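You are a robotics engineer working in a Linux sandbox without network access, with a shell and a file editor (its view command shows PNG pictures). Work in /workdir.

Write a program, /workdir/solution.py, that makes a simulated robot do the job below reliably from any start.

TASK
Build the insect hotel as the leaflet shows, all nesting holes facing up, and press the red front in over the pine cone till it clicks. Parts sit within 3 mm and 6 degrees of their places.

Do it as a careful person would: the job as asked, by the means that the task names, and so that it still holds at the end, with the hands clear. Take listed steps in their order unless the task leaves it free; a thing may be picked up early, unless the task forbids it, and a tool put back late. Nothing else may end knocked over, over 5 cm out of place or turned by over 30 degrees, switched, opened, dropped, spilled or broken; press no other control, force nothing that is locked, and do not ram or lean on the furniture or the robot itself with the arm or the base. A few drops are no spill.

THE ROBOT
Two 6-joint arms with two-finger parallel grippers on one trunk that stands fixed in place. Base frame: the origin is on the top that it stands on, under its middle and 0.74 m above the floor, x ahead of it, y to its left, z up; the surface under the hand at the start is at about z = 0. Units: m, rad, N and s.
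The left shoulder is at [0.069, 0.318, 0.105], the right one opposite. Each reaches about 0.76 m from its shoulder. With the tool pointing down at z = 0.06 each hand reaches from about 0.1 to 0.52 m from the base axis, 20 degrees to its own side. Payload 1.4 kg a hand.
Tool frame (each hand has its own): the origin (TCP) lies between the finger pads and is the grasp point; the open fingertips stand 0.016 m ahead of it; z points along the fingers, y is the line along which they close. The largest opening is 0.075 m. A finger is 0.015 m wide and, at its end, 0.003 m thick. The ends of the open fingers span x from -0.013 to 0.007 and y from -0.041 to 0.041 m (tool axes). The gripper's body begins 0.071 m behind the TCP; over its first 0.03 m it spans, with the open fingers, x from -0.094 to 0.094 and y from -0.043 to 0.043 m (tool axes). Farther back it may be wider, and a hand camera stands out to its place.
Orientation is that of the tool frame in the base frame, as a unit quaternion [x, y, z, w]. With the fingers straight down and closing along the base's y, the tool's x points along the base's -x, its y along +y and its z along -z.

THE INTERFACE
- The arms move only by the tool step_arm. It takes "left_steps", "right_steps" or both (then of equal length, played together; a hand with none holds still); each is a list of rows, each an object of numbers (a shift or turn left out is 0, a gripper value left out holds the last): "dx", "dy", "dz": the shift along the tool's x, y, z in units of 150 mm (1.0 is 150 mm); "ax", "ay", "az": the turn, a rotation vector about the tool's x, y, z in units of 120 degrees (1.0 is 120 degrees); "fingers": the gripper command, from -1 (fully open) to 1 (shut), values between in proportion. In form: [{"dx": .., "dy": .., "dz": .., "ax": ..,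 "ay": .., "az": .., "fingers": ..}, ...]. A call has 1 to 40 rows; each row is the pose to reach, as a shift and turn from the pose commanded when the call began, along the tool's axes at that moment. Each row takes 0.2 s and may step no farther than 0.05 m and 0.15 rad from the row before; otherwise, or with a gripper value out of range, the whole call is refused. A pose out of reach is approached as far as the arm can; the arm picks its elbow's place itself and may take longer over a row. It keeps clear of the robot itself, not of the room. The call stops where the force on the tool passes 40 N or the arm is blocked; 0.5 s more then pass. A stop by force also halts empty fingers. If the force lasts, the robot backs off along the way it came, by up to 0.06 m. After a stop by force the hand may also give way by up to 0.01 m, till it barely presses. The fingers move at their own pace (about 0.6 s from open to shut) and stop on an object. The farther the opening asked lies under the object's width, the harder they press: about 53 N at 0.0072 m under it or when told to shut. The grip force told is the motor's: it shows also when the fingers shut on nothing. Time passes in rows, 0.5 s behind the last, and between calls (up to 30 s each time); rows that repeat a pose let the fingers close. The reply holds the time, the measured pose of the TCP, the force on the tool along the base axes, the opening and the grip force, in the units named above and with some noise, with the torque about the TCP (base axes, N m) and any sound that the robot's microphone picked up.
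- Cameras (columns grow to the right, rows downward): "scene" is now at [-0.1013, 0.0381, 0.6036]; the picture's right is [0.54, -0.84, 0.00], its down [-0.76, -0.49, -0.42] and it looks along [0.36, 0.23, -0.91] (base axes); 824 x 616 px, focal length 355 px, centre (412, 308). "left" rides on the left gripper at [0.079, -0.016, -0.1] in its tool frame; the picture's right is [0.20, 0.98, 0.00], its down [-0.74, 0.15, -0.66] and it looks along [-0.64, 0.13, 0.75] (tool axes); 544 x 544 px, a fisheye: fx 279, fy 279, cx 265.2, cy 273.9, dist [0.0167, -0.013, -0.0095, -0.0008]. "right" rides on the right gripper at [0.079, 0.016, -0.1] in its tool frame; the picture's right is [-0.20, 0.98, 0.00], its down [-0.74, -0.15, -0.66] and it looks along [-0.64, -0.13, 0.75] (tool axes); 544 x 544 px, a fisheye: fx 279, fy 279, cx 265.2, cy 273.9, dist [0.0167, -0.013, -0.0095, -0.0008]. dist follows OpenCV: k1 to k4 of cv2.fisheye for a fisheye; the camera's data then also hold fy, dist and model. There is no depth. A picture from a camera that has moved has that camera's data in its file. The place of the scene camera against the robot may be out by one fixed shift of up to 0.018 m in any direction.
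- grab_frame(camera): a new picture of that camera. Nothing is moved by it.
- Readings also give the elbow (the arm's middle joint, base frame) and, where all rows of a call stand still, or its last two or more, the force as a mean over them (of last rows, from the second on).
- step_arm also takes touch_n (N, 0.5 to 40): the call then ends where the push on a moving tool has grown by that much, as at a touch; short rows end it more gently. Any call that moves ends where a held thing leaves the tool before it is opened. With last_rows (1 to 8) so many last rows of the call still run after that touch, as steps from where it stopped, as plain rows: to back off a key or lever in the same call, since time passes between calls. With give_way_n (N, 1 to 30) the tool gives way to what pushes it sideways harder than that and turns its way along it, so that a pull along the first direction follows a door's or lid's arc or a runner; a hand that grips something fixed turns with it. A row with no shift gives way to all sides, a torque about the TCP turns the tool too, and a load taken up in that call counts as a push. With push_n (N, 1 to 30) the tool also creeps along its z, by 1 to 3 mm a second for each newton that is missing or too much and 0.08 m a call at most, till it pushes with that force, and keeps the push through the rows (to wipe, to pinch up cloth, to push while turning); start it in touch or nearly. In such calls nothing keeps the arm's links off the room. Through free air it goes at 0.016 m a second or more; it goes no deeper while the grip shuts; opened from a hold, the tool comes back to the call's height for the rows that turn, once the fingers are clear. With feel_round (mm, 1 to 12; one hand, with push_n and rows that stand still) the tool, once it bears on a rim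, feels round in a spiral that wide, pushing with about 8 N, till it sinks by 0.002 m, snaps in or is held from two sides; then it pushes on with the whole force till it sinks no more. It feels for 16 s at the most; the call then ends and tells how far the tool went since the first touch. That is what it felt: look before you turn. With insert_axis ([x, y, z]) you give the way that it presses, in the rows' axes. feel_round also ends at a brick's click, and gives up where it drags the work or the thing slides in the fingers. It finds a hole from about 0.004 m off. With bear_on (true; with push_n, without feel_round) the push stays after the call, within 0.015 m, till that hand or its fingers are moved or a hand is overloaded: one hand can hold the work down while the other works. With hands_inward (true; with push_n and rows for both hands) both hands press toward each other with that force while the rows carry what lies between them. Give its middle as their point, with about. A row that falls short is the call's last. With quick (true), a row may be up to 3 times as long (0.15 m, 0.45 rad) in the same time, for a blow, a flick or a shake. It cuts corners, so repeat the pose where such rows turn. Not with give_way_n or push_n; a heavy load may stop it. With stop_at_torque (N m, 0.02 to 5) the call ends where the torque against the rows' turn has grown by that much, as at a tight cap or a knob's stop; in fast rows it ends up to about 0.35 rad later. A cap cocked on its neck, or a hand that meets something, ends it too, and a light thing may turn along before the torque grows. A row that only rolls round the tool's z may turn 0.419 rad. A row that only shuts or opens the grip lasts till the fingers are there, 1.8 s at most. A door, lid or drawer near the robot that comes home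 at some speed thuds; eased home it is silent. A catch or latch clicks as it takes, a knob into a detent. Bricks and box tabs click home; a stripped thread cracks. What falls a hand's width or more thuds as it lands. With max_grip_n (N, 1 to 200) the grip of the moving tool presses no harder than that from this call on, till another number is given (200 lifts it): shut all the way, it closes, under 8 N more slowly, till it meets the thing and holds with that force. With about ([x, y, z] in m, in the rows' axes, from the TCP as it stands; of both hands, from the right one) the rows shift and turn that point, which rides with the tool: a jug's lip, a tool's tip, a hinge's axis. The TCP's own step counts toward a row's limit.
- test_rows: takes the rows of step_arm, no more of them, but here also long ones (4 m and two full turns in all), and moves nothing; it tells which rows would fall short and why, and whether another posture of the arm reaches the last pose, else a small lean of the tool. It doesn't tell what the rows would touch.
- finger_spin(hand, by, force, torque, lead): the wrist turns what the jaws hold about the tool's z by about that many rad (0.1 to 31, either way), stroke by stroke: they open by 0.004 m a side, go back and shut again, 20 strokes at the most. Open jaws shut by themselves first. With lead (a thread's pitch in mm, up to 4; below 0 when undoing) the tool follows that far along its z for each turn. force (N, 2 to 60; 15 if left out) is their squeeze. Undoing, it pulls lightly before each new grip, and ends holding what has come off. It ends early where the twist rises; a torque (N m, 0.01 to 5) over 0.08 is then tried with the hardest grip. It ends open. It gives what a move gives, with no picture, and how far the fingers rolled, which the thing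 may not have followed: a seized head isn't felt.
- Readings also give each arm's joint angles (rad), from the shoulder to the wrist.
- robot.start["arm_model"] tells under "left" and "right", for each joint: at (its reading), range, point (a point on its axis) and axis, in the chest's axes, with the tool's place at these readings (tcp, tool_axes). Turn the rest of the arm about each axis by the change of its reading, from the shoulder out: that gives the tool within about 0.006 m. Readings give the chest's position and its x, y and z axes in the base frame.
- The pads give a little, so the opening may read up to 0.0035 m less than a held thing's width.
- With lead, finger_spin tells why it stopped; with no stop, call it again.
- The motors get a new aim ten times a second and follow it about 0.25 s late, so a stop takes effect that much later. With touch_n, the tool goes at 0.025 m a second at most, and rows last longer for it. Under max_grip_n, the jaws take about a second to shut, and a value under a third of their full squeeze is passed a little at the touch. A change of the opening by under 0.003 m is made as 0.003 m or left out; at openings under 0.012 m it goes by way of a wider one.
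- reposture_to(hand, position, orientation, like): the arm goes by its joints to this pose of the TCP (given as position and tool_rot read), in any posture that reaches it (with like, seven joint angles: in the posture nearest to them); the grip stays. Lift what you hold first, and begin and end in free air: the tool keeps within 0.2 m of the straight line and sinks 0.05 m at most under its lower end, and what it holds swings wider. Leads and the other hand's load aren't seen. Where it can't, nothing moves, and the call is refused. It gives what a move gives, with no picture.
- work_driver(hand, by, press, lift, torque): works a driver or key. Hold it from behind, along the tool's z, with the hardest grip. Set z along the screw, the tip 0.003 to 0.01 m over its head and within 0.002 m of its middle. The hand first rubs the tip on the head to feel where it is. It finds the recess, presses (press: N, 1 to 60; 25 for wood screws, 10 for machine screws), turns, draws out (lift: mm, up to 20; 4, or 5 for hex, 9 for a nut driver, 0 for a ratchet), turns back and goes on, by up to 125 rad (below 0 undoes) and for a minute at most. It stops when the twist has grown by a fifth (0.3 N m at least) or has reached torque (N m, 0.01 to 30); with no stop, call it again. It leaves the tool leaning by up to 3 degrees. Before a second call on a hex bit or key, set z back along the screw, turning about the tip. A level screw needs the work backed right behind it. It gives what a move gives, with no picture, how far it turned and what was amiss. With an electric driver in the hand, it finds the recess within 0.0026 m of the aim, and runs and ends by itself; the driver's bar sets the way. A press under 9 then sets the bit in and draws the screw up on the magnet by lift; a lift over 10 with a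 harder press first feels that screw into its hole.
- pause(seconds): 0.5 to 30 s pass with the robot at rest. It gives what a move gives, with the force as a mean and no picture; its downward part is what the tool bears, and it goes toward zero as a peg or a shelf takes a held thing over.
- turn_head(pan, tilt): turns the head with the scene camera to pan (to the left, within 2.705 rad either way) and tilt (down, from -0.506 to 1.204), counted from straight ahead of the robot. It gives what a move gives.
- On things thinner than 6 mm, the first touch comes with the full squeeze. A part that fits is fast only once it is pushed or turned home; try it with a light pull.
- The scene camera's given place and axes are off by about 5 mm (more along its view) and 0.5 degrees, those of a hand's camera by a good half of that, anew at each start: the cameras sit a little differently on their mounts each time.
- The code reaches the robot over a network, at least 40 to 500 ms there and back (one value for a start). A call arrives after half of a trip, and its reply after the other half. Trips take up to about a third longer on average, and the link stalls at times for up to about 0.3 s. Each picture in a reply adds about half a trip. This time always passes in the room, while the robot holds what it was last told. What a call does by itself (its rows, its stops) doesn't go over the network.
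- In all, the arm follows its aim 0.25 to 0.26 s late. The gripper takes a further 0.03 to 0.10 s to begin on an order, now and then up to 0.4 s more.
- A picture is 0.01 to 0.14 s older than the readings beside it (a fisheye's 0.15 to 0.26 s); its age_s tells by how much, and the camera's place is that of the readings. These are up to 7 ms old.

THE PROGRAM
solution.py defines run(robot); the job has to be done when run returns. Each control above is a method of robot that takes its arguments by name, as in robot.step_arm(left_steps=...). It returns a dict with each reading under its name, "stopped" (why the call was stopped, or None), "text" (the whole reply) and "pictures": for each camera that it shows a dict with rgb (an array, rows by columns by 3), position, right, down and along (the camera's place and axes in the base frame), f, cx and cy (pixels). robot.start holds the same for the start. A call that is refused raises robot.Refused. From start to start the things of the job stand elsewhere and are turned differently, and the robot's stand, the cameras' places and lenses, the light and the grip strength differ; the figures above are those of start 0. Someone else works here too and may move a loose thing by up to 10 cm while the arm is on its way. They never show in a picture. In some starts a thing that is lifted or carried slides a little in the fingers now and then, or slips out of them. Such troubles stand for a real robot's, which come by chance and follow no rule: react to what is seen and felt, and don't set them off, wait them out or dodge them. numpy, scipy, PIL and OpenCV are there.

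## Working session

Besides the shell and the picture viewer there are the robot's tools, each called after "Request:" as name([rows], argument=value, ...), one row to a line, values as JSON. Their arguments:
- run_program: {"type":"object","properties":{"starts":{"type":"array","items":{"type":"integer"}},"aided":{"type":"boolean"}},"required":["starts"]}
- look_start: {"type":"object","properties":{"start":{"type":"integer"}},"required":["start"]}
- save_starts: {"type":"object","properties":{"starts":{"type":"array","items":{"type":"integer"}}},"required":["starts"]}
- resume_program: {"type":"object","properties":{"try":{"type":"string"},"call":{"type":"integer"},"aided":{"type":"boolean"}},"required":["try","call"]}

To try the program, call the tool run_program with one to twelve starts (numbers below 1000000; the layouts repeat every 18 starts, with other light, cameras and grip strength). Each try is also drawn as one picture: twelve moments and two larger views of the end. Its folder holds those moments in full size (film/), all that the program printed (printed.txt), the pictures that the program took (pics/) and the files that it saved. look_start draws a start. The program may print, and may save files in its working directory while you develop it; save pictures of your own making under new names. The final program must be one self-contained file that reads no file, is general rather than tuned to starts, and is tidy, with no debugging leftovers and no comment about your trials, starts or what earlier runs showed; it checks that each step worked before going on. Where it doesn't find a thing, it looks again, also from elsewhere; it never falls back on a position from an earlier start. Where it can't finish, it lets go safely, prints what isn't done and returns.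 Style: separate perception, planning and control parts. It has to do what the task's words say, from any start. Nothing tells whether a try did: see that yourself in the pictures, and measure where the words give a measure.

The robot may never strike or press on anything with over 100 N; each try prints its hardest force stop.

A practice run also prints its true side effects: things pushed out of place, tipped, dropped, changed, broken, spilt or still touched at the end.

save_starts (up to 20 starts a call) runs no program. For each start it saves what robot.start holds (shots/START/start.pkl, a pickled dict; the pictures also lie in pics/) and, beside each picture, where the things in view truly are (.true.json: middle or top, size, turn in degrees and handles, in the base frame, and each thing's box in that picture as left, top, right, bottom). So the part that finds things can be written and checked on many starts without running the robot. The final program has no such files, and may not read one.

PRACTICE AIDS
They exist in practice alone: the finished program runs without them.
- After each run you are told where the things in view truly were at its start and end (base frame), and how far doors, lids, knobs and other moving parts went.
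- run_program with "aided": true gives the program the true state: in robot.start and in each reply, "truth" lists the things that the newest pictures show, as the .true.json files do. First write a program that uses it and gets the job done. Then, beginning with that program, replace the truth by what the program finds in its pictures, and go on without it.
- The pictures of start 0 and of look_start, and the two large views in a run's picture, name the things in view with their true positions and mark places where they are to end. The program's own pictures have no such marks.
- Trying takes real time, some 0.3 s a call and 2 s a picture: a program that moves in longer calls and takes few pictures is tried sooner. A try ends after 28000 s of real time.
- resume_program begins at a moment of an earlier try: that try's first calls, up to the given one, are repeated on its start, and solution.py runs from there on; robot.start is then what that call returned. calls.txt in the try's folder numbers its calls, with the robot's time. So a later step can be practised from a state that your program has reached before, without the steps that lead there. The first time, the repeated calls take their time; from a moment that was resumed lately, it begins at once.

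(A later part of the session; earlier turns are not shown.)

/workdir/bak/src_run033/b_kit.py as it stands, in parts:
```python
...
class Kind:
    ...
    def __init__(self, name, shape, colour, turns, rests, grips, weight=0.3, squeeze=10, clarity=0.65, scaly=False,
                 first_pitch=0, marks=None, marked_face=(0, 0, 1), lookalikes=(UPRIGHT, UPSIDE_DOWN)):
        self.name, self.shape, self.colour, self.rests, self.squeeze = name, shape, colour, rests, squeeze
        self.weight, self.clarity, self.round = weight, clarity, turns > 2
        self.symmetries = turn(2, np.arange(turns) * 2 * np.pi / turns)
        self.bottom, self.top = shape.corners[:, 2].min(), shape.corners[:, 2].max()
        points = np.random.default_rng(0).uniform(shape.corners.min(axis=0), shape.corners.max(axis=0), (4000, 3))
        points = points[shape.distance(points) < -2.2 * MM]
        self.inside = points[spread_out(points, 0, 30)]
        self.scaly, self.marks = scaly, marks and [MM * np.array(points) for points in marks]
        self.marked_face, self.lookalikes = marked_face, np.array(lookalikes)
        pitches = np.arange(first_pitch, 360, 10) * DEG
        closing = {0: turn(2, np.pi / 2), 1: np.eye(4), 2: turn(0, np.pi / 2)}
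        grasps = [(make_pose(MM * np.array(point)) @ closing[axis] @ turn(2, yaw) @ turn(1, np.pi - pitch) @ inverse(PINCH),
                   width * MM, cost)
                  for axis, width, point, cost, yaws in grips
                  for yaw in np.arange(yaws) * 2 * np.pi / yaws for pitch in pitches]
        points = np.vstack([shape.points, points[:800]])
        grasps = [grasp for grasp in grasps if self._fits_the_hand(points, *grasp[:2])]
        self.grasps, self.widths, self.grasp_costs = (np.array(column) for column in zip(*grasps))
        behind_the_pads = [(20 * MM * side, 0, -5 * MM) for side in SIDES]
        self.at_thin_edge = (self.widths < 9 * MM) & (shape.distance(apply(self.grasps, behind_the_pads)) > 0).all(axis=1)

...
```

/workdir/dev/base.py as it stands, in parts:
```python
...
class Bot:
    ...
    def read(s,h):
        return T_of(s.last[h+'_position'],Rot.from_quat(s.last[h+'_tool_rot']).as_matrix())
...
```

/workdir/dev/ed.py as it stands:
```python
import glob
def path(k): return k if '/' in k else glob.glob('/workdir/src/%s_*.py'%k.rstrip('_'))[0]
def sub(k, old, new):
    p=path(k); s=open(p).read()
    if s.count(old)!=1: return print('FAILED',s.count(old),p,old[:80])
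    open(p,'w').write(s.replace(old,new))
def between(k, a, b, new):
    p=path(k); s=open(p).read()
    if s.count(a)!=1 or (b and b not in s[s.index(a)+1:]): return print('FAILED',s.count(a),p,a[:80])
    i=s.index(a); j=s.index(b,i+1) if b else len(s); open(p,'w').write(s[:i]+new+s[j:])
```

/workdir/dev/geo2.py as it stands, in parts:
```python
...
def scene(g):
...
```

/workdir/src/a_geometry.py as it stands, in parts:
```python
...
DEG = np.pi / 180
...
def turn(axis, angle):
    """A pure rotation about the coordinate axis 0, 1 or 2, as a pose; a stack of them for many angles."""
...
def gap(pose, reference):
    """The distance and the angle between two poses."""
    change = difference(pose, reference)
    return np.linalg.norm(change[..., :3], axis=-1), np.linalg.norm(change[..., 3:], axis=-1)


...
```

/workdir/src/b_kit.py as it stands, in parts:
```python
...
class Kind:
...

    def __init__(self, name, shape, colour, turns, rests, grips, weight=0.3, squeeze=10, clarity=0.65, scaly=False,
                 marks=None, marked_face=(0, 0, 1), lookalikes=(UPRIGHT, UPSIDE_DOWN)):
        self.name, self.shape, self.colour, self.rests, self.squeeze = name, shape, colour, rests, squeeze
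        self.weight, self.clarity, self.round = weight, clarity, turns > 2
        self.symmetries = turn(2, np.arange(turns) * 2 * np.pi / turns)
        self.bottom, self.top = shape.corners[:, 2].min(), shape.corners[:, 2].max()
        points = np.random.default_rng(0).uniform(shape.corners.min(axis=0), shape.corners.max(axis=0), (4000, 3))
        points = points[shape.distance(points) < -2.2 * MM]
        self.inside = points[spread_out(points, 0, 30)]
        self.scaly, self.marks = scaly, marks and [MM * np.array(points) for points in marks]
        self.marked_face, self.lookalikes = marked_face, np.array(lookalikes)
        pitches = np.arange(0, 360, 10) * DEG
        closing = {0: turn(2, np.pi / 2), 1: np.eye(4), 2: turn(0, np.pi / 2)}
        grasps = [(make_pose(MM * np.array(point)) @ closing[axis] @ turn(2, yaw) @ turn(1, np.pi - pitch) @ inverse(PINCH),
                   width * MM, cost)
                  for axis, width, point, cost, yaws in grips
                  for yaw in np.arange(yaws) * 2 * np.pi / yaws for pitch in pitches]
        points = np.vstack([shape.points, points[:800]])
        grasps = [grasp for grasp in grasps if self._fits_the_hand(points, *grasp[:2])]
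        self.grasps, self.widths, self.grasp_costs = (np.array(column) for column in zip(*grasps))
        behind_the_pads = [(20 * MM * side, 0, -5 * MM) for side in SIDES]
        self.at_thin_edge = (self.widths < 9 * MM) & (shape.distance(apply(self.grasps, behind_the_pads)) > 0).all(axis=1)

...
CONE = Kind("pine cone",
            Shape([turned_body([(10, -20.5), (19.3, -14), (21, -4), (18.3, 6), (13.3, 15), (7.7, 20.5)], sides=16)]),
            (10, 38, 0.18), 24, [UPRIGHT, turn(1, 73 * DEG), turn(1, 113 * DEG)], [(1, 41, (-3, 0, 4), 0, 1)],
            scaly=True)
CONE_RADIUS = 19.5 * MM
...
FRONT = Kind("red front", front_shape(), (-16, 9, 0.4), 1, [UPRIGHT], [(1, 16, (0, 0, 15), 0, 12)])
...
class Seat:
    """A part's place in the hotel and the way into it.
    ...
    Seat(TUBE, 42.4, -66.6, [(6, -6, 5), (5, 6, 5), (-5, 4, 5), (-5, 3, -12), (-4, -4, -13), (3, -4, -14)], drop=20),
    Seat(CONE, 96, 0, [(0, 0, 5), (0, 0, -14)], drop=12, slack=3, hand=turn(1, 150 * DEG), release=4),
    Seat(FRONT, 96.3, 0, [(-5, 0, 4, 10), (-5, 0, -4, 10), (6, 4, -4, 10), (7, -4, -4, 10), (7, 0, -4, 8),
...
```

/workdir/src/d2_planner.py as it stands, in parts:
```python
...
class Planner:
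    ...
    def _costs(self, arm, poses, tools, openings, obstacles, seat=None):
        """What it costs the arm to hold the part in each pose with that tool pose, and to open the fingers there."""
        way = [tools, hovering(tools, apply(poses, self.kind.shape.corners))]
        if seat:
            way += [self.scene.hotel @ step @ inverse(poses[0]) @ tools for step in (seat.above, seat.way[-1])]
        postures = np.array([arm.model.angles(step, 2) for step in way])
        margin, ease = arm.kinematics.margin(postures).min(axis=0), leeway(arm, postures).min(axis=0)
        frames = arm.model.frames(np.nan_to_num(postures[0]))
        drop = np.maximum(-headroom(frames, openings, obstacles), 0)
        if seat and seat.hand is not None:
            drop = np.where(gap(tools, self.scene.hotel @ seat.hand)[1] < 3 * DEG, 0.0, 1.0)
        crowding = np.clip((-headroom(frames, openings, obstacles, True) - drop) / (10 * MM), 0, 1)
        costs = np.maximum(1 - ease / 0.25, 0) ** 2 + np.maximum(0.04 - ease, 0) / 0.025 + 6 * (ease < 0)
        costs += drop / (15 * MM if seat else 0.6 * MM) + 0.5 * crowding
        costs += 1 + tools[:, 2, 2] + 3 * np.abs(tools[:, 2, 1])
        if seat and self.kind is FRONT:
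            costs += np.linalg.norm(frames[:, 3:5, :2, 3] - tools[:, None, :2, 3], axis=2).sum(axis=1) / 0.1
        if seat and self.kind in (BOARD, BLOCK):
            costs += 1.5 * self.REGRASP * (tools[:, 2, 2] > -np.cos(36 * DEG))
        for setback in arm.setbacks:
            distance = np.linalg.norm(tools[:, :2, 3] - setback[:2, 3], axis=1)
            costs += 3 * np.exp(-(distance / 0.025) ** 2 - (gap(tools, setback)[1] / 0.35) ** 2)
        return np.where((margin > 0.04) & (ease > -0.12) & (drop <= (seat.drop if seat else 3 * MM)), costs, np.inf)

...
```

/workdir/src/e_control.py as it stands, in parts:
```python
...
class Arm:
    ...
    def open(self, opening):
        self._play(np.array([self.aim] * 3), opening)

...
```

Request:
run_program(starts=[227,228,229,230,231,232,234,240], aided=true)

```text
start 227: the program ran to its end; ended at 376 s after 130 calls; force stops 0; side effects: none; picture: runs/037_start227/film.png
truly, at the start (base frame, m): short divider middle [0.4, -0.045, 0.038], turned 0.0 degrees; long divider middle [0.4, -0.105, 0.038], turned 0.0 degrees; bamboo tube middle [0.161, 0.442, 0.012], turned -89.0 degrees; bamboo tube middle [0.171, 0.555, 0.012], turned 49.0 degrees; bamboo tube middle [0.161, 0.35, 0.012], turned 90.0 degrees; bamboo tube middle [0.163, 0.018, 0.034], turned 27.0 degrees; bamboo tube middle [0.522, 0.385, 0.023], turned 94.0 degrees; bamboo tube middle [0.305, 0.41, 0.046], turned 160.0 degrees; bamboo tube middle [0.342, 0.352, 0.046], turned -156.0 degrees; bamboo tube middle [0.307, 0.249, 0.046], turned 72.0 degrees; drilled block middle [0.148, -0.075, 0.034], turned 176.0 degrees; drilled block middle [0.167, -0.162, 0.034], turned 93.0 degrees; drilled block middle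 [0.284, -0.159, 0.046], turned -135.0 degrees; nesting brick middle [0.217, -0.258, 0.046], turned 7.0 degrees; reed bundle middle [0.385, 0.29, 0.046], turned -90.0 degrees; pine cone middle [0.458, 0.295, 0.033], turned -90.0 degrees
truly, at the end (base frame, m): short divider middle [0.4, -0.045, 0.038], turned 0.0 degrees; long divider middle [0.4, -0.105, 0.038], turned 0.0 degrees; bamboo tube middle [0.161, 0.442, 0.012], turned -89.0 degrees; bamboo tube middle [0.161, 0.35, 0.012], turned 90.0 degrees; bamboo tube middle [0.163, 0.018, 0.034], turned 27.0 degrees; bamboo tube middle [0.522, 0.385, 0.023], turned 94.0 degrees; bamboo tube middle [0.305, 0.41, 0.046], turned 160.0 degrees; bamboo tube middle [0.342, 0.352, 0.046], turned -156.0 degrees; bamboo tube middle [0.307, 0.249, 0.046], turned 72.0 degrees; drilled block middle [0.148, -0.075, 0.034], turned 176.0 degrees; drilled block middle [0.167, -0.162, 0.034], turned 93.0 degrees; drilled block middle [0.284, -0.159, 0.046], turned -135.0 degrees; nesting brick middle [0.217, -0.258, 0.046], turned 7.0 degrees; reed bundle middle [0.385, 0.29, 0.046], turned -90.0 degrees; pine cone middle [0.401, 0.117, 0.041], turned 5.0 degrees; roof board middle [0.4, -0.174, 0.052], turned 0.0 degrees

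start 228: the program ran to its end; ended at 407 s after 155 calls; force stops 0; side effects: none; picture: runs/037_start228/film.png
truly, at the start (base frame, m): short divider middle [0.4, -0.045, 0.038], turned 0.0 degrees; long divider middle [0.4, -0.105, 0.038], turned 0.0 degrees; bamboo tube middle [0.153, 0.438, 0.034], turned 31.0 degrees; bamboo tube middle [0.273, 0.572, 0.012], turned 179.0 degrees; bamboo tube middle [0.174, 0.153, 0.034], turned 171.0 degrees; bamboo tube middle [0.197, 0.04, 0.034], turned 42.0 degrees; bamboo tube middle [0.336, 0.507, 0.046], turned 7.0 degrees; bamboo tube middle [0.433, 0.564, 0.012], turned 0.0 degrees; bamboo tube middle [0.341, 0.365, 0.046], turned 38.0 degrees; bamboo tube middle [0.305, 0.29, 0.046], turned -100.0 degrees; drilled block middle [0.177, -0.079, 0.039], turned 111.0 degrees; drilled block middle [0.153, 0.085, 0.034], turned -179.0 degrees; drilled block middle [0.279, -0.054, 0.046], turned 166.0 degrees; nesting brick middle [0.146, -0.257, 0.025], turned 79.0 degrees; reed bundle middle [0.385, 0.29, 0.046], turned -90.0 degrees; pine cone middle [0.454, 0.256, 0.033], turned -126.0 degrees
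truly, at the end (base frame, m): short divider middle [0.4, -0.045, 0.038], turned 0.0 degrees; long divider middle [0.4, -0.105, 0.038], turned 0.0 degrees; bamboo tube middle [0.174, 0.153, 0.034], turned 171.0 degrees; bamboo tube middle [0.197, 0.04, 0.034], turned 42.0 degrees; bamboo tube middle [0.336, 0.507, 0.046], turned 7.0 degrees; bamboo tube middle [0.433, 0.564, 0.012], turned 0.0 degrees; bamboo tube middle [0.341, 0.365, 0.046], turned 38.0 degrees; bamboo tube middle [0.305, 0.29, 0.046], turned -100.0 degrees; drilled block middle [0.177, -0.079, 0.039], turned 111.0 degrees; drilled block middle [0.153, 0.085, 0.034], turned -179.0 degrees; drilled block middle [0.279, -0.054, 0.046], turned 166.0 degrees; nesting brick middle [0.146, -0.257, 0.025], turned 79.0 degrees; reed bundle middle [0.385, 0.29, 0.046], turned -90.0 degrees; pine cone middle [0.401, 0.117, 0.041], turned -86.0 degrees; roof board middle [0.4, -0.174, 0.052], turned 0.0 degrees; roof board middle [0.4, -0.239, 0.052], turned 0.0 degrees

start 229: the program ran to its end; ended at 405 s after 164 calls; force stops 0; side effects: none; picture: runs/037_start229/film.png
truly, at the start (base frame, m): short divider middle [0.4, 0.055, 0.038], turned 0.0 degrees; long divider middle [0.4, -0.005, 0.038], turned 0.0 degrees; bamboo tube middle [0.168, 0.614, 0.034], turned 31.0 degrees; bamboo tube middle [0.177, 0.527, 0.034], turned 51.0 degrees; bamboo tube middle [0.173, 0.425, 0.034], turned 93.0 degrees; bamboo tube middle [0.187, 0.182, 0.034], turned 163.0 degrees; bamboo tube middle [0.35, 0.52, 0.046], turned -119.0 degrees; bamboo tube middle [0.486, 0.493, 0.046], turned -33.0 degrees; bamboo tube middle [0.305, 0.45, 0.046], turned -150.0 degrees; bamboo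 tube middle [0.305, 0.39, 0.046], turned -100.0 degrees; drilled block middle [0.156, -0.055, 0.034], turned -44.0 degrees; drilled block middle [0.181, 0.031, 0.034], turned 52.0 degrees; drilled block middle [0.247, 0.051, 0.046], turned -134.0 degrees; nesting brick middle [0.272, -0.168, 0.046], turned -167.0 degrees; reed bundle middle [0.389, 0.406, 0.046], turned -154.0 degrees; pine cone middle [0.458, 0.395, 0.033], turned -90.0 degrees
truly, at the end (base frame, m): short divider middle [0.4, 0.055, 0.038], turned 0.0 degrees; long divider middle [0.4, -0.005, 0.038], turned 0.0 degrees; bamboo tube middle [0.187, 0.182, 0.034], turned 163.0 degrees; bamboo tube middle [0.35, 0.52, 0.046], turned -119.0 degrees; bamboo tube middle [0.486, 0.493, 0.046], turned -33.0 degrees; bamboo tube middle [0.305, 0.45, 0.046], turned -150.0 degrees; bamboo tube middle [0.305, 0.39, 0.046], turned -100.0 degrees; drilled block middle [0.156, -0.055, 0.034], turned -44.0 degrees; drilled block middle [0.181, 0.031, 0.034], turned 52.0 degrees; drilled block middle [0.247, 0.05, 0.046], turned -133.0 degrees; nesting brick middle [0.272, -0.168, 0.046], turned -167.0 degrees; reed bundle middle [0.389, 0.406, 0.046], turned -154.0 degrees; pine cone middle [0.4, 0.218, 0.041], turned -90.0 degrees; roof board middle [0.4, -0.074, 0.052], turned 0.0 degrees; roof board middle [0.4, -0.139, 0.052], turned 0.0 degrees; gable front middle [0.416, 0.52, 0.024], turned -90.0 degrees

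start 230: the program ran to its end; ended at 481 s after 183 calls; force stops 0; side effects: none; picture: runs/037_start230/film.png
truly, at the start (base frame, m): short divider middle [0.4, -0.145, 0.038], turned 0.0 degrees; long divider middle [0.4, -0.205, 0.038], turned 0.0 degrees; bamboo tube middle [0.168, 0.341, 0.034], turned -52.0 degrees; bamboo tube middle [0.217, 0.408, 0.046], turned 146.0 degrees; bamboo tube middle [0.179, 0.031, 0.034], turned -179.0 degrees; bamboo tube middle [0.186, 0.189, 0.034], turned -173.0 degrees; bamboo tube middle [0.305, 0.37, 0.046], turned 110.0 degrees; bamboo tube middle [0.292, 0.459, 0.012], turned 2.0 degrees; bamboo tube middle [0.354, 0.271, 0.046], turned 11.0 degrees; bamboo tube middle [0.305, 0.19, 0.046], turned -100.0 degrees; drilled block middle [0.283, -0.253, 0.046], turned -176.0 degrees; drilled block middle [0.16, 0.112, 0.034], turned -136.0 degrees; drilled block middle [0.177, -0.131, 0.034], turned -48.0 degrees; nesting brick middle [0.261, -0.354, 0.046], turned -174.0 degrees; reed bundle middle [0.385, 0.19, 0.046], turned -90.0 degrees; pine cone middle [0.448, 0.189, 0.033], turned 158.0 degrees
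truly, at the end (base frame, m): short divider middle [0.4, -0.145, 0.038], turned 0.0 degrees; long divider middle [0.4, -0.205, 0.038], turned 0.0 degrees; bamboo tube middle [0.168, 0.341, 0.034], turned -52.0 degrees; bamboo tube middle [0.217, 0.408, 0.046], turned 146.0 degrees; bamboo tube middle [0.179, 0.031, 0.034], turned -179.0 degrees; bamboo tube middle [0.186, 0.189, 0.034], turned -173.0 degrees; bamboo tube middle [0.305, 0.37, 0.046], turned 110.0 degrees; bamboo tube middle [0.292, 0.459, 0.012], turned 2.0 degrees; bamboo tube middle [0.354, 0.271, 0.046], turned 11.0 degrees; bamboo tube middle [0.305, 0.19, 0.046], turned -100.0 degrees; drilled block middle [0.283, -0.253, 0.046], turned -177.0 degrees; drilled block middle [0.16, 0.112, 0.034], turned -136.0 degrees; drilled block middle [0.177, -0.131, 0.034], turned -48.0 degrees; nesting brick middle [0.261, -0.354, 0.046], turned -174.0 degrees; reed bundle middle [0.385, 0.19, 0.046], turned -90.0 degrees; pine cone middle [0.402, 0.019, 0.041], turned -154.0 degrees

start 231: the program ran to its end; ended at 444 s after 184 calls; force stops 0; side effects: none; picture: runs/037_start231/film.png
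truly, at the start (base frame, m): short divider middle [0.4, -0.145, 0.038], turned 0.0 degrees; long divider middle [0.4, -0.205, 0.038], turned 0.0 degrees; bamboo tube middle [0.224, 0.41, 0.046], turned 102.0 degrees; bamboo tube middle [0.174, 0.315, 0.012], turned -83.0 degrees; bamboo tube middle [0.151, 0.213, 0.034], turned 89.0 degrees; bamboo tube middle [0.185, 0.142, 0.034], turned 49.0 degrees; bamboo tube middle [0.305, 0.37, 0.046], turned 110.0 degrees; bamboo tube middle [0.305, 0.31, 0.046], turned 160.0 degrees; bamboo tube middle [0.305, 0.25, 0.046], turned -150.0 degrees; bamboo tube middle [0.305, 0.19, 0.046], turned -100.0 degrees; drilled block middle [0.179, -0.215, 0.039], turned 53.0 degrees; drilled block middle [0.165, -0.075, 0.034], turned -128.0 degrees; drilled block middle [0.271, -0.196, 0.046], turned -145.0 degrees; nesting brick middle [0.173, -0.283, 0.034], turned -89.0 degrees; reed bundle middle [0.385, 0.19, 0.046], turned -90.0 degrees; pine cone middle [0.458, 0.195, 0.033], turned -90.0 degrees
truly, at the end (base frame, m): short divider middle [0.4, -0.145, 0.038], turned 0.0 degrees; long divider middle [0.4, -0.205, 0.038], turned 0.0 degrees; bamboo tube middle [0.224, 0.41, 0.046], turned 102.0 degrees; bamboo tube middle [0.174, 0.315, 0.012], turned -83.0 degrees; bamboo tube middle [0.151, 0.213, 0.034], turned 89.0 degrees; bamboo tube middle [0.185, 0.142, 0.034], turned 49.0 degrees; bamboo tube middle [0.305, 0.37, 0.046], turned 110.0 degrees; bamboo tube middle [0.305, 0.31, 0.046], turned 160.0 degrees; bamboo tube middle [0.305, 0.25, 0.046], turned -150.0 degrees; bamboo tube middle [0.305, 0.19, 0.046], turned -100.0 degrees; drilled block middle [0.179, -0.215, 0.039], turned 53.0 degrees; drilled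 block middle [0.165, -0.075, 0.034], turned -128.0 degrees; drilled block middle [0.271, -0.196, 0.046], turned -145.0 degrees; nesting brick middle [0.173, -0.283, 0.034], turned -89.0 degrees; reed bundle middle [0.385, 0.19, 0.046], turned -90.0 degrees; pine cone middle [0.401, 0.018, 0.041], turned -59.0 degrees

start 232: the program ran to its end; ended at 409 s after 141 calls; force stops 0; side effects: none; picture: runs/037_start232/film.png
truly, at the start (base frame, m): short divider middle [0.4, -0.195, 0.038], turned 0.0 degrees; long divider middle [0.4, -0.255, 0.038], turned 0.0 degrees; bamboo tube middle [0.191, 0.255, 0.034], turned -8.0 degrees; bamboo tube middle [0.194, 0.311, 0.034], turned 28.0 degrees; bamboo tube middle [0.186, 0.048, 0.034], turned 33.0 degrees; bamboo tube middle [0.16, 0.151, 0.012], turned -77.0 degrees; bamboo tube middle [0.331, 0.414, 0.012], turned 4.0 degrees; bamboo tube middle [0.305, 0.26, 0.046], turned 160.0 degrees; bamboo tube middle [0.35, 0.198, 0.046], turned 31.0 degrees; bamboo tube middle [0.305, 0.14, 0.046], turned -100.0 degrees; drilled block middle [0.171, -0.232, 0.034], turned -154.0 degrees; drilled block middle [0.158, -0.173, 0.012], turned 111.0 degrees; drilled block middle [0.252, -0.31, 0.046], turned -90.0 degrees; nesting brick middle [0.271, -0.443, 0.044], turned 117.0 degrees; reed bundle middle [0.383, 0.119, 0.046], turned 79.0 degrees; pine cone middle [0.461, 0.124, 0.033], turned 60.0 degrees
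truly, at the end (base frame, m): short divider middle [0.4, -0.195, 0.038], turned 0.0 degrees; long divider middle [0.4, -0.255, 0.038], turned 0.0 degrees; bamboo tube middle [0.191, 0.255, 0.034], turned -8.0 degrees; bamboo tube middle [0.194, 0.311, 0.034], turned 28.0 degrees; bamboo tube middle [0.186, 0.048, 0.034], turned 33.0 degrees; bamboo tube middle [0.16, 0.151, 0.012], turned -77.0 degrees; bamboo tube middle [0.331, 0.414, 0.012], turned 4.0 degrees; bamboo tube middle [0.305, 0.26, 0.046], turned 160.0 degrees; bamboo tube middle [0.35, 0.198, 0.046], turned 31.0 degrees; bamboo tube middle [0.305, 0.14, 0.046], turned -100.0 degrees; drilled block middle [0.171, -0.232, 0.034], turned -154.0 degrees; drilled block middle [0.158, -0.173, 0.012], turned 111.0 degrees; drilled block middle [0.252, -0.31, 0.046], turned -90.0 degrees; nesting brick middle [0.271, -0.443, 0.044], turned 117.0 degrees; reed bundle middle [0.383, 0.119, 0.046], turned 79.0 degrees; pine cone middle [0.405, -0.032, 0.041], turned 134.0 degrees

start 234: the program ran to its end; ended at 442 s after 172 calls; force stops 0; side effects: none; picture: runs/037_start234/film.png
truly, at the start (base frame, m): short divider middle [0.35, 0.105, 0.038], turned 0.0 degrees; long divider middle [0.35, 0.045, 0.038], turned 0.0 degrees; bamboo tube middle [0.161, 0.562, 0.046], turned -135.0 degrees; bamboo tube middle [0.102, 0.595, 0.034], turned -171.0 degrees; bamboo tube middle [0.122, 0.463, 0.034], turned 95.0 degrees; bamboo tube middle [0.146, 0.385, 0.034], turned -48.0 degrees; bamboo tube middle [0.3, 0.649, 0.046], turned -177.0 degrees; bamboo tube middle [0.375, 0.716, 0.012], turned 179.0 degrees; bamboo tube middle [0.255, 0.5, 0.046], turned -150.0 degrees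; bamboo tube middle [0.255, 0.44, 0.046], turned -100.0 degrees; drilled block middle [0.136, 0.174, 0.034], turned 155.0 degrees; drilled block middle [0.109, 0.046, 0.034], turned 7.0 degrees; drilled block middle [0.202, -0.01, 0.046], turned -90.0 degrees; nesting brick middle [0.134, -0.141, 0.034], turned 88.0 degrees; reed bundle middle [0.335, 0.44, 0.046], turned -90.0 degrees; pine cone middle [0.408, 0.445, 0.033], turned -90.0 degrees
truly, at the end (base frame, m): short divider middle [0.35, 0.105, 0.038], turned 0.0 degrees; long divider middle [0.35, 0.045, 0.038], turned 0.0 degrees; bamboo tube middle [0.102, 0.595, 0.034], turned -171.0 degrees; bamboo tube middle [0.146, 0.385, 0.034], turned -48.0 degrees; bamboo tube middle [0.375, 0.716, 0.012], turned 179.0 degrees; bamboo tube middle [0.255, 0.44, 0.046], turned -100.0 degrees; drilled block middle [0.136, 0.174, 0.034], turned 155.0 degrees; drilled block middle [0.109, 0.046, 0.034], turned 7.0 degrees; drilled block middle [0.202, -0.01, 0.046], turned -90.0 degrees; nesting brick middle [0.134, -0.141, 0.034], turned 88.0 degrees; reed bundle middle [0.335, 0.44, 0.046], turned -90.0 degrees; pine cone middle [0.362, 0.268, 0.041], turned 165.0 degrees; roof board middle [0.35, -0.028, 0.051], turned 0.0 degrees; roof board middle [0.35, -0.093, 0.051], turned 0.0 degrees; gable front middle [0.366, 0.57, 0.024], turned -90.0 degrees; insect hotel case middle [0.309, 0.27, 0.052], turned -90.0 degrees

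start 240: the program ran to its end; ended at 851 s after 239 calls; force stops 0; side effects: none; picture: runs/037_start240/film.png
truly, at the start (base frame, m): short divider middle [0.4, -0.345, 0.038], turned 0.0 degrees; long divider middle [0.4, -0.405, 0.038], turned 0.0 degrees; bamboo tube middle [0.166, 0.201, 0.012], turned 91.0 degrees; bamboo tube middle [0.193, 0.147, 0.034], turned 140.0 degrees; bamboo tube middle [0.172, 0.067, 0.012], turned -86.0 degrees; bamboo tube middle [0.145, -0.079, 0.034], turned 90.0 degrees; bamboo tube middle [0.298, 0.218, 0.046], turned 97.0 degrees; bamboo tube middle [0.393, 0.123, 0.046], turned -161.0 degrees; bamboo tube middle [0.403, 0.071, 0.046], turned 84.0 degrees; bamboo tube middle [0.305, -0.01, 0.046], turned -100.0 degrees; drilled block middle [0.278, -0.381, 0.046], turned 52.0 degrees; drilled block middle [0.165, -0.46, 0.034], turned 33.0 degrees; drilled block middle [0.189, -0.169, 0.034], turned -170.0 degrees; nesting brick middle [0.217, -0.575, 0.046], turned 168.0 degrees; reed bundle middle [0.387, 0.003, 0.046], turned 82.0 degrees; pine cone middle [0.461, 0.019, 0.033], turned 91.0 degrees
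truly, at the end (base frame, m): short divider middle [0.4, -0.345, 0.038], turned 0.0 degrees; long divider middle [0.4, -0.405, 0.038], turned 0.0 degrees; bamboo tube middle [0.166, 0.201, 0.012], turned 91.0 degrees; bamboo tube middle [0.193, 0.147, 0.034], turned 140.0 degrees; bamboo tube middle [0.172, 0.067, 0.012], turned -86.0 degrees; bamboo tube middle [0.145, -0.079, 0.034], turned 90.0 degrees; bamboo tube middle [0.298, 0.218, 0.046], turned 97.0 degrees; bamboo tube middle [0.393, 0.123, 0.046], turned -161.0 degrees; bamboo tube middle [0.403, 0.071, 0.046], turned 84.0 degrees; bamboo tube middle [0.305, -0.01, 0.046], turned -100.0 degrees; drilled block middle [0.278, -0.381, 0.046], turned 52.0 degrees; drilled block middle [0.165, -0.46, 0.034], turned 33.0 degrees; drilled block middle [0.189, -0.169, 0.034], turned -170.0 degrees; nesting brick middle [0.217, -0.575, 0.046], turned 168.0 degrees; reed bundle middle [0.17, 0.008, 0.034], turned -17.0 degrees; pine cone middle [0.512, -0.067, 0.018], turned -108.0 degrees
Stopped: no pine cone is to be found within reach. Not put in: pine cone.
```

```bash
cd /workdir; for d in runs/037_*; do echo == $d; grep -h "PROBE\|GAUGE\|CONE\|MISHAP\|shut" $d/log.txt | cut -c10-170 | awk '/PROBE/{n++; if(n%2==0||n==1)print; next}{print}'; python - $d <<'EOF'
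import sys,numpy as np,os
nan=np.nan
f=lambda a,s=1:'['+' '.join('%.1f'%x for x in np.array(a)*s)+']'
if os.path.exists(sys.argv[1]+'/cone.txt'):
 for l in open(sys.argv[1]+'/cone.txt').readlines()[:3]:
    r=eval(l)
    if r['tag']=='first': print('first',f(r['a'],1e3),r['ta'],f(r['b'],1e3),r['tb'],f(r['pinch']),f(r['after']))
    else: print(r['k'],'w %.1f %.1f'%(r['w']*1e3,r['w2']*1e3),f(r['a'],1e3),f(r['b'],1e3),f(r['p0']),f(r['p1']))
EOF
done
```

```text
== runs/037_start227
 shut 40.2 41 [-0.3 0.7 -2.2 3.2 7.4 3.9]
 GAUGE -0.601 <87.1 -0.7 66.5 yaw90.6 lean-1.5,0.2> [1.2, 0.3, -0.1]
 PROBE 10 want [92.8 -0.0 52.3] err [0.34 0.16 -0.03] [-3.6 -7.0 -2.0] [-0.6, 0.9, 0.0] true [-0.3 -0.0 11.5] 3
 PROBE 8 want [92.8 -0.0 50.3] err [0.42 0.15 -0.35] [-4.1 -7.0 -0.1] [0.6, 0.1, -0.6] true [-0.3 -0.0 9.5] 3
 PROBE 4 want [92.8 -0.0 46.3] err [0.60 -0.09 1.03] [-5.6 -7.1 -2.6] [-0.6, -0.7, 0.1] true [-0.3 -0.0 6.5] 3
 PROBE 0 want [92.8 -0.0 42.3] err [0.77 -0.49 -0.50] [-3.6 -7.0 -2.2] [-0.6, 0.1, 0.4] true [0.69 -0.02 1.50] 3
 PROBE -4 want [92.8 -0.0 38.3] err [1.37 -0.91 1.87] [-6.0 -9.5 -0.8] [-0.6, -0.2, 1.1] true [1.69 -0.02 0.50] 0
first [-0.3 1.0 3.5] 1 [0.7 -0.0 0.5] 0 [93.3 0.7 43.9] [93.1 0.3 43.2]
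0 w 30.4 30.4 [8.7 -1.1 0.5] [8.7 -1.1 0.5] [93.8 -0.3 45.4] [95.0 -1.3 51.0]
1 w 33.5 2.8 [8.7 -1.1 0.5] [8.7 -3.1 0.5] [93.4 0.4 45.3] [92.0 0.9 45.8]
== runs/037_start228
 shut 39.8 41 [-1.0 -0.5 -2.4 0.1 5.1 4.9]
 GAUGE 0.62 <85.9 -0.1 66.9 yaw45.4 lean-1.0,0.3> [2.0, -0.7, -0.1]
 PROBE 10 want [91.9 -0.0 52.1] err [0.41 -0.51 0.16] [-1.58 -1.08 -2.30] [0.4, -0.3, 0.3] true [-0.3 0.2 11.5] 2
 PROBE 8 want [91.9 -0.0 50.1] err [-0.20 0.09 0.16] [-2.07 0.82 -0.43] [0.5, 0.0, 0.0] true [-0.3 0.2 9.5] 2
 PROBE 4 want [91.9 -0.0 46.1] err [0.50 -0.82 1.07] [-2.12 -1.15 -0.50] [0.4, 0.3, 0.1] true [0.7 0.2 6.5] 2
 PROBE 0 want [91.9 -0.0 42.1] err [0.49 -0.52 1.48] [-2.67 -1.19 1.34] [-0.6, 0.3, 1.1] true [-0.3 0.2 3.5] 2
 PROBE -4 want [91.9 -0.0 38.1] err [2.41 -1.47 2.74] [-7.3 -9.4 2.1] [-0.4, 0.4, 1.4] true [2.65 -0.84 0.50] 2
first [-0.3 1.2 4.5] 2 [0.7 1.2 0.5] 0 [92.0 0.1 45.1] [91.8 0.1 43.9]
0 w 38.9 38.9 [0.7 1.2 0.5] [0.7 1.2 0.5] [93.5 0.4 47.2] [93.1 0.4 44.9]
1 w 39.0 39.0 [-0.3 0.2 2.5] [-0.3 0.2 0.5] [93.1 0.9 46.5] [92.9 1.4 44.2]
== runs/037_start229
 shut 39.4 41 [-2.5 -1.2 -4.6 -0.3 3.3 -4.0]
 shut 40.2 41 [-1.3 0.2 0.1 -1.2 3.3 0.2]
 GAUGE -1.67 <88.2 -0.2 68.2 yaw-44.6 lean-1.4,-0.0> [1.8, -0.8, 0.1]
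 PROBE 10 want [93.9 -0.0 54.6] err [0.46 -0.10 0.72] [-3.7 -1.4 -4.1] [0.9, -0.1, -0.1] true [0.0 0.4 12.5] 5
 PROBE 8 want [93.9 -0.0 52.6] err [0.46 -0.11 1.82] [-3.7 -1.4 -4.1] [-0.1, 0.7, -0.1] true [0.0 0.4 12.5] 5
 PROBE 4 want [93.9 -0.0 48.6] err [0.36 -0.24 2.53] [-3.7 -1.4 -4.2] [0.2, 0.3, 0.0] true [0.0 0.4 8.5] 5
 PROBE 0 want [93.9 -0.0 44.6] err [1.35 -0.80 2.07] [-5.1 -3.4 -6.6] [0.0, -0.1, 0.6] true [1.0 -0.6 4.5] 5
 PROBE -4 want [93.9 -0.0 40.6] err [1.85 -0.31 1.92] [-5.6 -5.4 -4.7] [0.8, -1.0, 1.0] true [1.02 -0.64 0.50] 2
first [0.0 0.4 6.5] 2 [-1.0 0.4 0.5] 0 [93.8 0.3 48.6] [93.8 0.2 48.6]
0 w 32.4 32.4 [8.0 0.4 0.5] [8.0 0.4 0.5] [92.0 -0.0 46.4] [94.3 -0.7 50.0]
1 w 32.1 13.8 [8.0 -0.6 0.5] [8.0 -0.6 0.5] [91.8 0.4 47.5] [89.9 0.5 47.9]
== runs/037_start230
 MISHAP a part isn't where it was
 shut 40 41 [-0.9 0.3 -3.0 3.7 2.4 0.0]
 GAUGE -0.656 <87.2 -0.6 65.8 yaw60.8 lean-1.3,-0.1> [1.8, -0.8, 0.5]
 PROBE 10 want [92.9 -0.0 51.4] err [0.49 0.77 -0.76] [-3.6 -2.9 1.1] [-0.7, -0.9, 0.8] true [0.3 0.3 9.5] 3
 PROBE 8 want [92.9 -0.0 49.4] err [0.59 0.96 -0.05] [-3.6 -2.9 1.0] [1.0, 1.0, 0.5] true [0.3 0.3 8.5] 3
 PROBE 4 want [92.9 -0.0 45.4] err [0.71 0.54 0.35] [-4.1 -4.8 2.8] [-0.9, 0.0, -0.9] true [0.3 0.3 4.5] 3
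 PROBE 0 want [92.9 -0.0 41.4] err [0.30 0.41 1.05] [-4.1 -4.7 2.7] [0.0, 0.1, 0.0] true [0.32 0.27 1.50] 3
 PROBE -4 want [92.9 -0.0 37.4] err [1.7 0.4 3.4] [-8.0 -9.1 1.2] [0.3, -0.9, 1.6] true [2.33 -0.73 0.50] 1
first [1.3 0.3 4.5] 1 [1.3 0.3 0.5] 0 [93.5 0.4 44.7] [93.2 0.5 44.2]
0 w 39.0 39.0 [1.3 0.3 0.5] [1.3 1.3 0.5] [93.1 0.8 45.8] [93.2 0.9 44.7]
1 w 39.3 39.3 [-0.7 0.3 2.5] [-1.7 0.3 0.5] [93.3 0.2 45.7] [93.2 1.1 43.6]
== runs/037_start231
 MISHAP a part isn't where it was
 shut 39.5 41 [-1.1 0.5 -3.2 0.8 5.7 1.7]
 GAUGE 0.253 <86.2 -0.7 66.2 yaw45.4 lean-1.2,0.3> [1.5, -0.1, 0.5]
 PROBE 10 want [91.6 -0.0 51.2] err [0.42 -0.09 2.27] [-4.0 -2.9 -1.2] [0.2, -0.6, 0.2] true [-0.9 -1.9 13.5] 3
 PROBE 8 want [91.6 -0.0 49.2] err [1.03 -0.45 1.95] [-2.62 -2.87 1.24] [0.0, -0.1, 0.1] true [-0.9 -1.9 10.5] 3
 PROBE 4 want [91.6 -0.0 45.2] err [1.14 -0.72 1.32] [-2.57 -0.93 1.22] [0.2, -0.6, -0.1] true [0.1 -1.9 6.5] 3
 PROBE 0 want [91.6 -0.0 41.2] err [2.25 -1.08 1.70] [-5.1 -5.2 2.7] [0.4, -0.4, 0.3] true [1.13 -2.88 2.50] 3
 PROBE -4 want [91.6 -0.0 37.2] err [3.3 -1.8 3.7] [-10.3 -13.3 -0.7] [-0.3, 0.5, 1.4] true [2.13 -2.89 0.50] 3
first [0.1 -1.9 5.5] 3 [2.1 -2.9 0.5] 0 [92.4 -1.6 45.9] [92.5 -1.3 44.0]
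0 w 39.0 39.0 [3.1 -0.9 0.5] [3.1 -0.9 0.5] [94.9 -0.7 47.2] [95.5 0.6 44.9]
1 w 39.3 39.3 [0.1 -1.9 1.5] [-0.9 -0.9 0.5] [95.1 0.6 46.1] [95.3 0.6 44.0]
== runs/037_start232
 shut 40 41 [0.0 0.1 -1.5 -0.4 1.5 4.6]
 GAUGE -0.938 <87.4 0.1 65.4 yaw90.7 lean-1.0,0.0> [1.4, 0.1, 0.3]
 PROBE 10 want [93.8 -0.0 53.0] err [0.25 0.49 0.50] [2.34 0.36 0.88] [0.7, -0.3, -0.1] true [-0.3 -1.7 11.5] 1
 PROBE 8 want [93.8 -0.0 51.0] err [0.15 0.32 0.34] [0.48 0.33 0.33] [-1.0, -0.1, 0.3] true [-0.3 -1.7 9.5] 1
 PROBE 4 want [93.8 -0.0 47.0] err [0.38 0.19 1.74] [0.10 -2.11 2.28] [0.6, 0.0, -0.2] true [-0.3 -1.7 6.5] 1
 PROBE 0 want [93.8 -0.0 43.0] err [0.61 0.20 0.93] [0.19 -2.19 2.38] [-0.5, 0.3, 0.1] true [-0.28 -1.68 2.50] 1
 PROBE -4 want [93.8 -0.0 39.0] err [1.34 -0.47 3.11] [-3.6 -4.2 1.1] [0.3, 0.1, 2.5] true [0.72 -2.68 0.50] 0
first [0.7 -2.7 5.5] 0 [0.7 -2.7 0.5] 0 [95.3 -0.7 47.0] [94.3 -0.1 44.8]
0 w 26.6 26.6 [8.7 -4.7 0.5] [8.7 -4.7 0.5] [93.3 0.3 44.3] [91.4 -3.3 53.8]
1 w 28.1 0.0 [9.7 -4.7 0.5] [9.7 -4.7 0.5] [93.3 -0.8 46.4] [91.7 -1.8 50.1]
== runs/037_start234
 shut 39.5 41 [-0.4 -0.2 -3.7 -2.0 -0.7 1.5]
 GAUGE 1.27 <85.2 0.3 67.0 yaw-105.0 lean-1.2,0.1> [2.1, -0.7, 0.4]
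 PROBE 10 want [91.6 -0.0 50.8] err [0.15 0.39 0.83] [1.0 -3.3 0.1] [0.9, 0.9, -1.0] true [-2.0 0.1 11.5] 1
 PROBE 8 want [91.6 -0.0 48.8] err [-0.64 1.32 1.19] [1.24 -0.95 0.11] [0.2, -0.4, -1.0] true [-3.0 0.1 9.5] 1
 PROBE 4 want [91.6 -0.0 44.8] err [0.18 0.16 1.93] [1.8 -3.3 -1.8] [0.3, 1.9, 0.6] true [-2.0 0.1 6.5] 1
 PROBE 0 want [91.6 -0.0 40.8] err [0.82 0.06 2.89] [1.3 -7.2 0.1] [-0.7, 0.4, 0.6] true [-1.0 -0.9 3.5] 1
 PROBE -4 want [91.6 -0.0 36.8] err [2.4 -0.3 4.3] [1.3 -17.3 0.1] [0.4, 0.3, 1.9] true [0.99 -0.92 0.50] 2
first [-1.0 -0.9 5.5] 1 [-2.0 -0.9 0.5] 0 [92.0 -0.0 45.2] [92.1 -0.1 44.7]
0 w 39.1 39.1 [-2.0 -0.9 0.5] [-2.0 -0.9 0.5] [92.5 -0.0 46.7] [91.9 0.5 45.4]
1 w 38.8 38.8 [-1.0 -0.9 3.5] [-3.0 -0.9 0.5] [92.7 0.3 47.2] [92.7 0.7 47.2]
== runs/037_start240
 shut 38.8 41 [1.4 0.5 1.6 -3.5 -4.5 1.0]
 MISHAP the right arm was stopped on its way
 shut 47.2 47.5 [0.5 -0.1 -0.8 -3.8 1.6 4.0]
 MISHAP no plan for pine cone
 MISHAP no plan for pine cone
 MISHAP no plan for pine cone
```

```bash
cd /workdir
python - <<'EOF'
import glob,numpy as np
nan=np.nan
f=lambda a,s=1:'['+' '.join('%.0f'%x for x in np.array(a)*s)+']'
R=[]
for d in sorted(glob.glob('/workdir/runs/037_*/cone.txt')):
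    for l in open(d):
        r=eval(l)
        if r['tag']=='first' or r['w2']>.037: R.append((round(r['a'][2]*1e3-.5),f(np.subtract(r['b'],r['a'])[:2],1e3),r['ta'],r.get('wide',4),d[-12:-9]))
for r in sorted(R): print(*r,end=' | ')
EOF
grep -v "bearings\|  thing\|examined" runs/037_start240/log.txt | sed -n '/LEG/,$p' | cut -c1-190 | head -60
```

```text
0 [-0 1] 0 4 230 | 0 [0 0] 0 4 228 | 0 [0 0] 0 4 230 | 0 [0 0] 0 4 231 | 0 [0 0] 0 4 234 | 0 [0 0] 1 4 231 | 1 [-1 1] 2 4 231 | 2 [-1 -0] 2 4 230 | 2 [0 0] 2 4 228 | 3 [-2 0] 2 4 234 | 3 [1 -1] 1 4 227 | 3 [2 0] 2 4 230 | 4 [-0 -1] 2 4 228 | 4 [0 0] 1 4 230 | 4 [1 -0] 2 4 228 | 5 [-1 0] 1 4 234 | 5 [-3 -2] 0 8 230 | 5 [0 0] 0 4 232 | 5 [2 -0] 2 4 231 | 5 [2 -1] 3 4 231 | 6 [-1 0] 0 8 231 | 6 [-1 0] 2 4 229 | 6 [3 -0] 2 4 234 | 11 [2 0] 2 4 230 | 12 [6 -0] 2 4 231 |   71  359 LEG pine cone right <460.1 8.0 33.4 yaw-0.0 lean0.0,0.0> grasp <462.1 0.4 43.8 yaw-75.0 lean-7.4,28.9 DOWN> to None
  73  363 closely pine cone <462.1 8.4 33.3 yaw0.0 lean-0.0,0.0> 0.647 1 [2.08 0.34 -0.08 0.09 -0.23 0.71] 27
  79  369 at grasp [0.18 0.23 -1.75] TRUE-believed [-0.52 0.52 -0.28] tilt 0 []
  80  372 shut 38.8 41 [1.4 0.5 1.6 -3.5 -4.5 1.0]
  83  382   ! right 29 stopped: stopped in row 22 (right hand): the held thing left the tool; the commanded pose is now the measured one heard: thud
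  83  382 MISHAP the right arm was stopped on its way
  84  384 forget pine cone <407.3 -159.0 124.8 yaw-86.8 lean2.7,2.9>
  93  402 survey 4 missing []
  93  406 plan pine cone inf [inf 0.6]
 104  452 ends pine cone <510.6 -75.4 19.0 yaw37.7 lean-50.0,-35.5 LYING> TRUE-believed [1.63 -1.89 -1.02] tilt 113 []
 104  457 plan pine cone inf [inf 0.6]
 104  462 LEG reed bundle left <397.4 8.9 46.4 yaw-1.6 lean0.2,0.2> grasp <397.7 9.4 81.5 yaw-106.6 lean-3.1,-9.7 DOWN> to <170.6 1.1 34.0 yaw0.0 lean0.0,0.0>
 106  471 closely reed bundle <397.1 8.6 45.4 yaw-1.2 lean0.4,-1.2> 0.713 1 [-0.3 -0.4 -1.0 23.6 2.3 7.0] 38
 109  476 at grasp [0.16 -0.01 1.00] TRUE-believed [0.51 0.61 0.61] tilt 0 []
 110  479 shut 47.2 47.5 [0.5 -0.1 -0.8 -3.8 1.6 4.0]
 112  483 in hand 0.711 96 [0.7 -0.2 0.0 6.9 3.3 3.7] 40
 112  483     TRUE-believed [0.46 0.66 0.60] tilt 1 []
 114  493 in hand 0.576 98 [-1.0 0.4 0.7 12.6 16.2 1.7] 41
 114  493     TRUE-believed [1.00 -2.00 2.35] tilt 1 []
 118  501 put down [0.2 -0.4 -1.6 -10.3 3.0 2.0]
 120  509 plan pine cone inf [inf 0.6]
 120  509 MISHAP no plan for pine cone
 120  509 forget pine cone <510.6 -75.4 19.0 yaw37.7 lean-50.0,-35.5 LYING>
 129  545 survey 4 missing ['pine cone']
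 141  586 survey 8 missing ['pine cone']
 158  628 survey 16 missing ['pine cone']
 168  656 survey 20 missing ['pine cone']
 179  692 survey 24 missing ['pine cone']
 189  727 survey 28 missing ['pine cone']
 189  727     marks bamboo tube <173.6 58.4 11.4 yaw-171.0 lean87.0,3.0 LYING> 0.814 0
 189  727     marks bamboo tube <173.6 58.4 11.4 yaw-171.0 lean87.0,3.0 LYING> 0.524 -1
 189  727     marks bamboo tube <167.5 192.6 12.3 yaw-164.6 lean89.4,0.6 LYING> 0.568 -1
 189  727     marks bamboo tube <167.5 192.6 12.3 yaw-164.6 lean89.4,0.6 LYING> 0.549 -1
 189  727 MISHAP no plan for pine cone
 208  772 survey 9 missing ['pine cone']
 218  805 survey 13 missing ['pine cone']
 227  830 survey 17 missing ['pine cone']
 238  867 survey 21 missing ['pine cone']
 238  867     marks bamboo tube <167.5 192.6 12.3 yaw-164.6 lean89.4,0.6 LYING> 0.503 -1
 238  867 MISHAP no plan for pine cone
 238  867 GIVEN UP no pine cone is to be found within reach
 239  874 end cpu 146 MB 330
```

```bash
cd /workdir; cat > /tmp/e.py <<'EOF'
exec(open('/workdir/dev/ed.py').read())
sub('b','''clarity=0.65, scaly=False,
                 marks=None,''','''clarity=0.65, scaly=False,
                 first_pitch=0, marks=None,''')
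sub('b','pitches = np.arange(0, 360, 10) * DEG','pitches = np.arange(first_pitch, 360, 10) * DEG')
sub('b','''[(1, 41, (-3, 0, 4), 0, 1)],
            scaly=True)''','''[(1, 41, (-3.5, 0, 2), 0, 1)],
            scaly=True, first_pitch=8)''')
sub('b','drop=12, slack=3, hand=turn(1, 150 * DEG)','drop=-1, slack=3, hand=turn(1, 152 * DEG)')
sub('b','Seat(CONE, 96, 0, [(0, 0, 5), (0, 0, -14)]','Seat(CONE, 96, 0, [(0, 0, 5), (0, 0, -40)]')
sub('d2','''        if seat and seat.hand is not None:
            drop = np.where(gap(tools, self.scene.hotel @ seat.hand)[1] < 3 * DEG, 0.0, 1.0)
''','''        if seat and seat.hand is not None:
            drop = np.where(gap(tools, self.scene.hotel @ seat.hand)[1] < 3 * DEG, 0.0, 1.0)
''')
sub('b','drop=-1, slack=3,','slack=3,')
EOF
python /tmp/e.py; grep -n "Seat(CONE" src/b_kit.py
```

```text
273:    Seat(CONE, 96, 0, [(0, 0, 5), (0, 0, -40)], slack=3, hand=turn(1, 152 * DEG), release=4),
```

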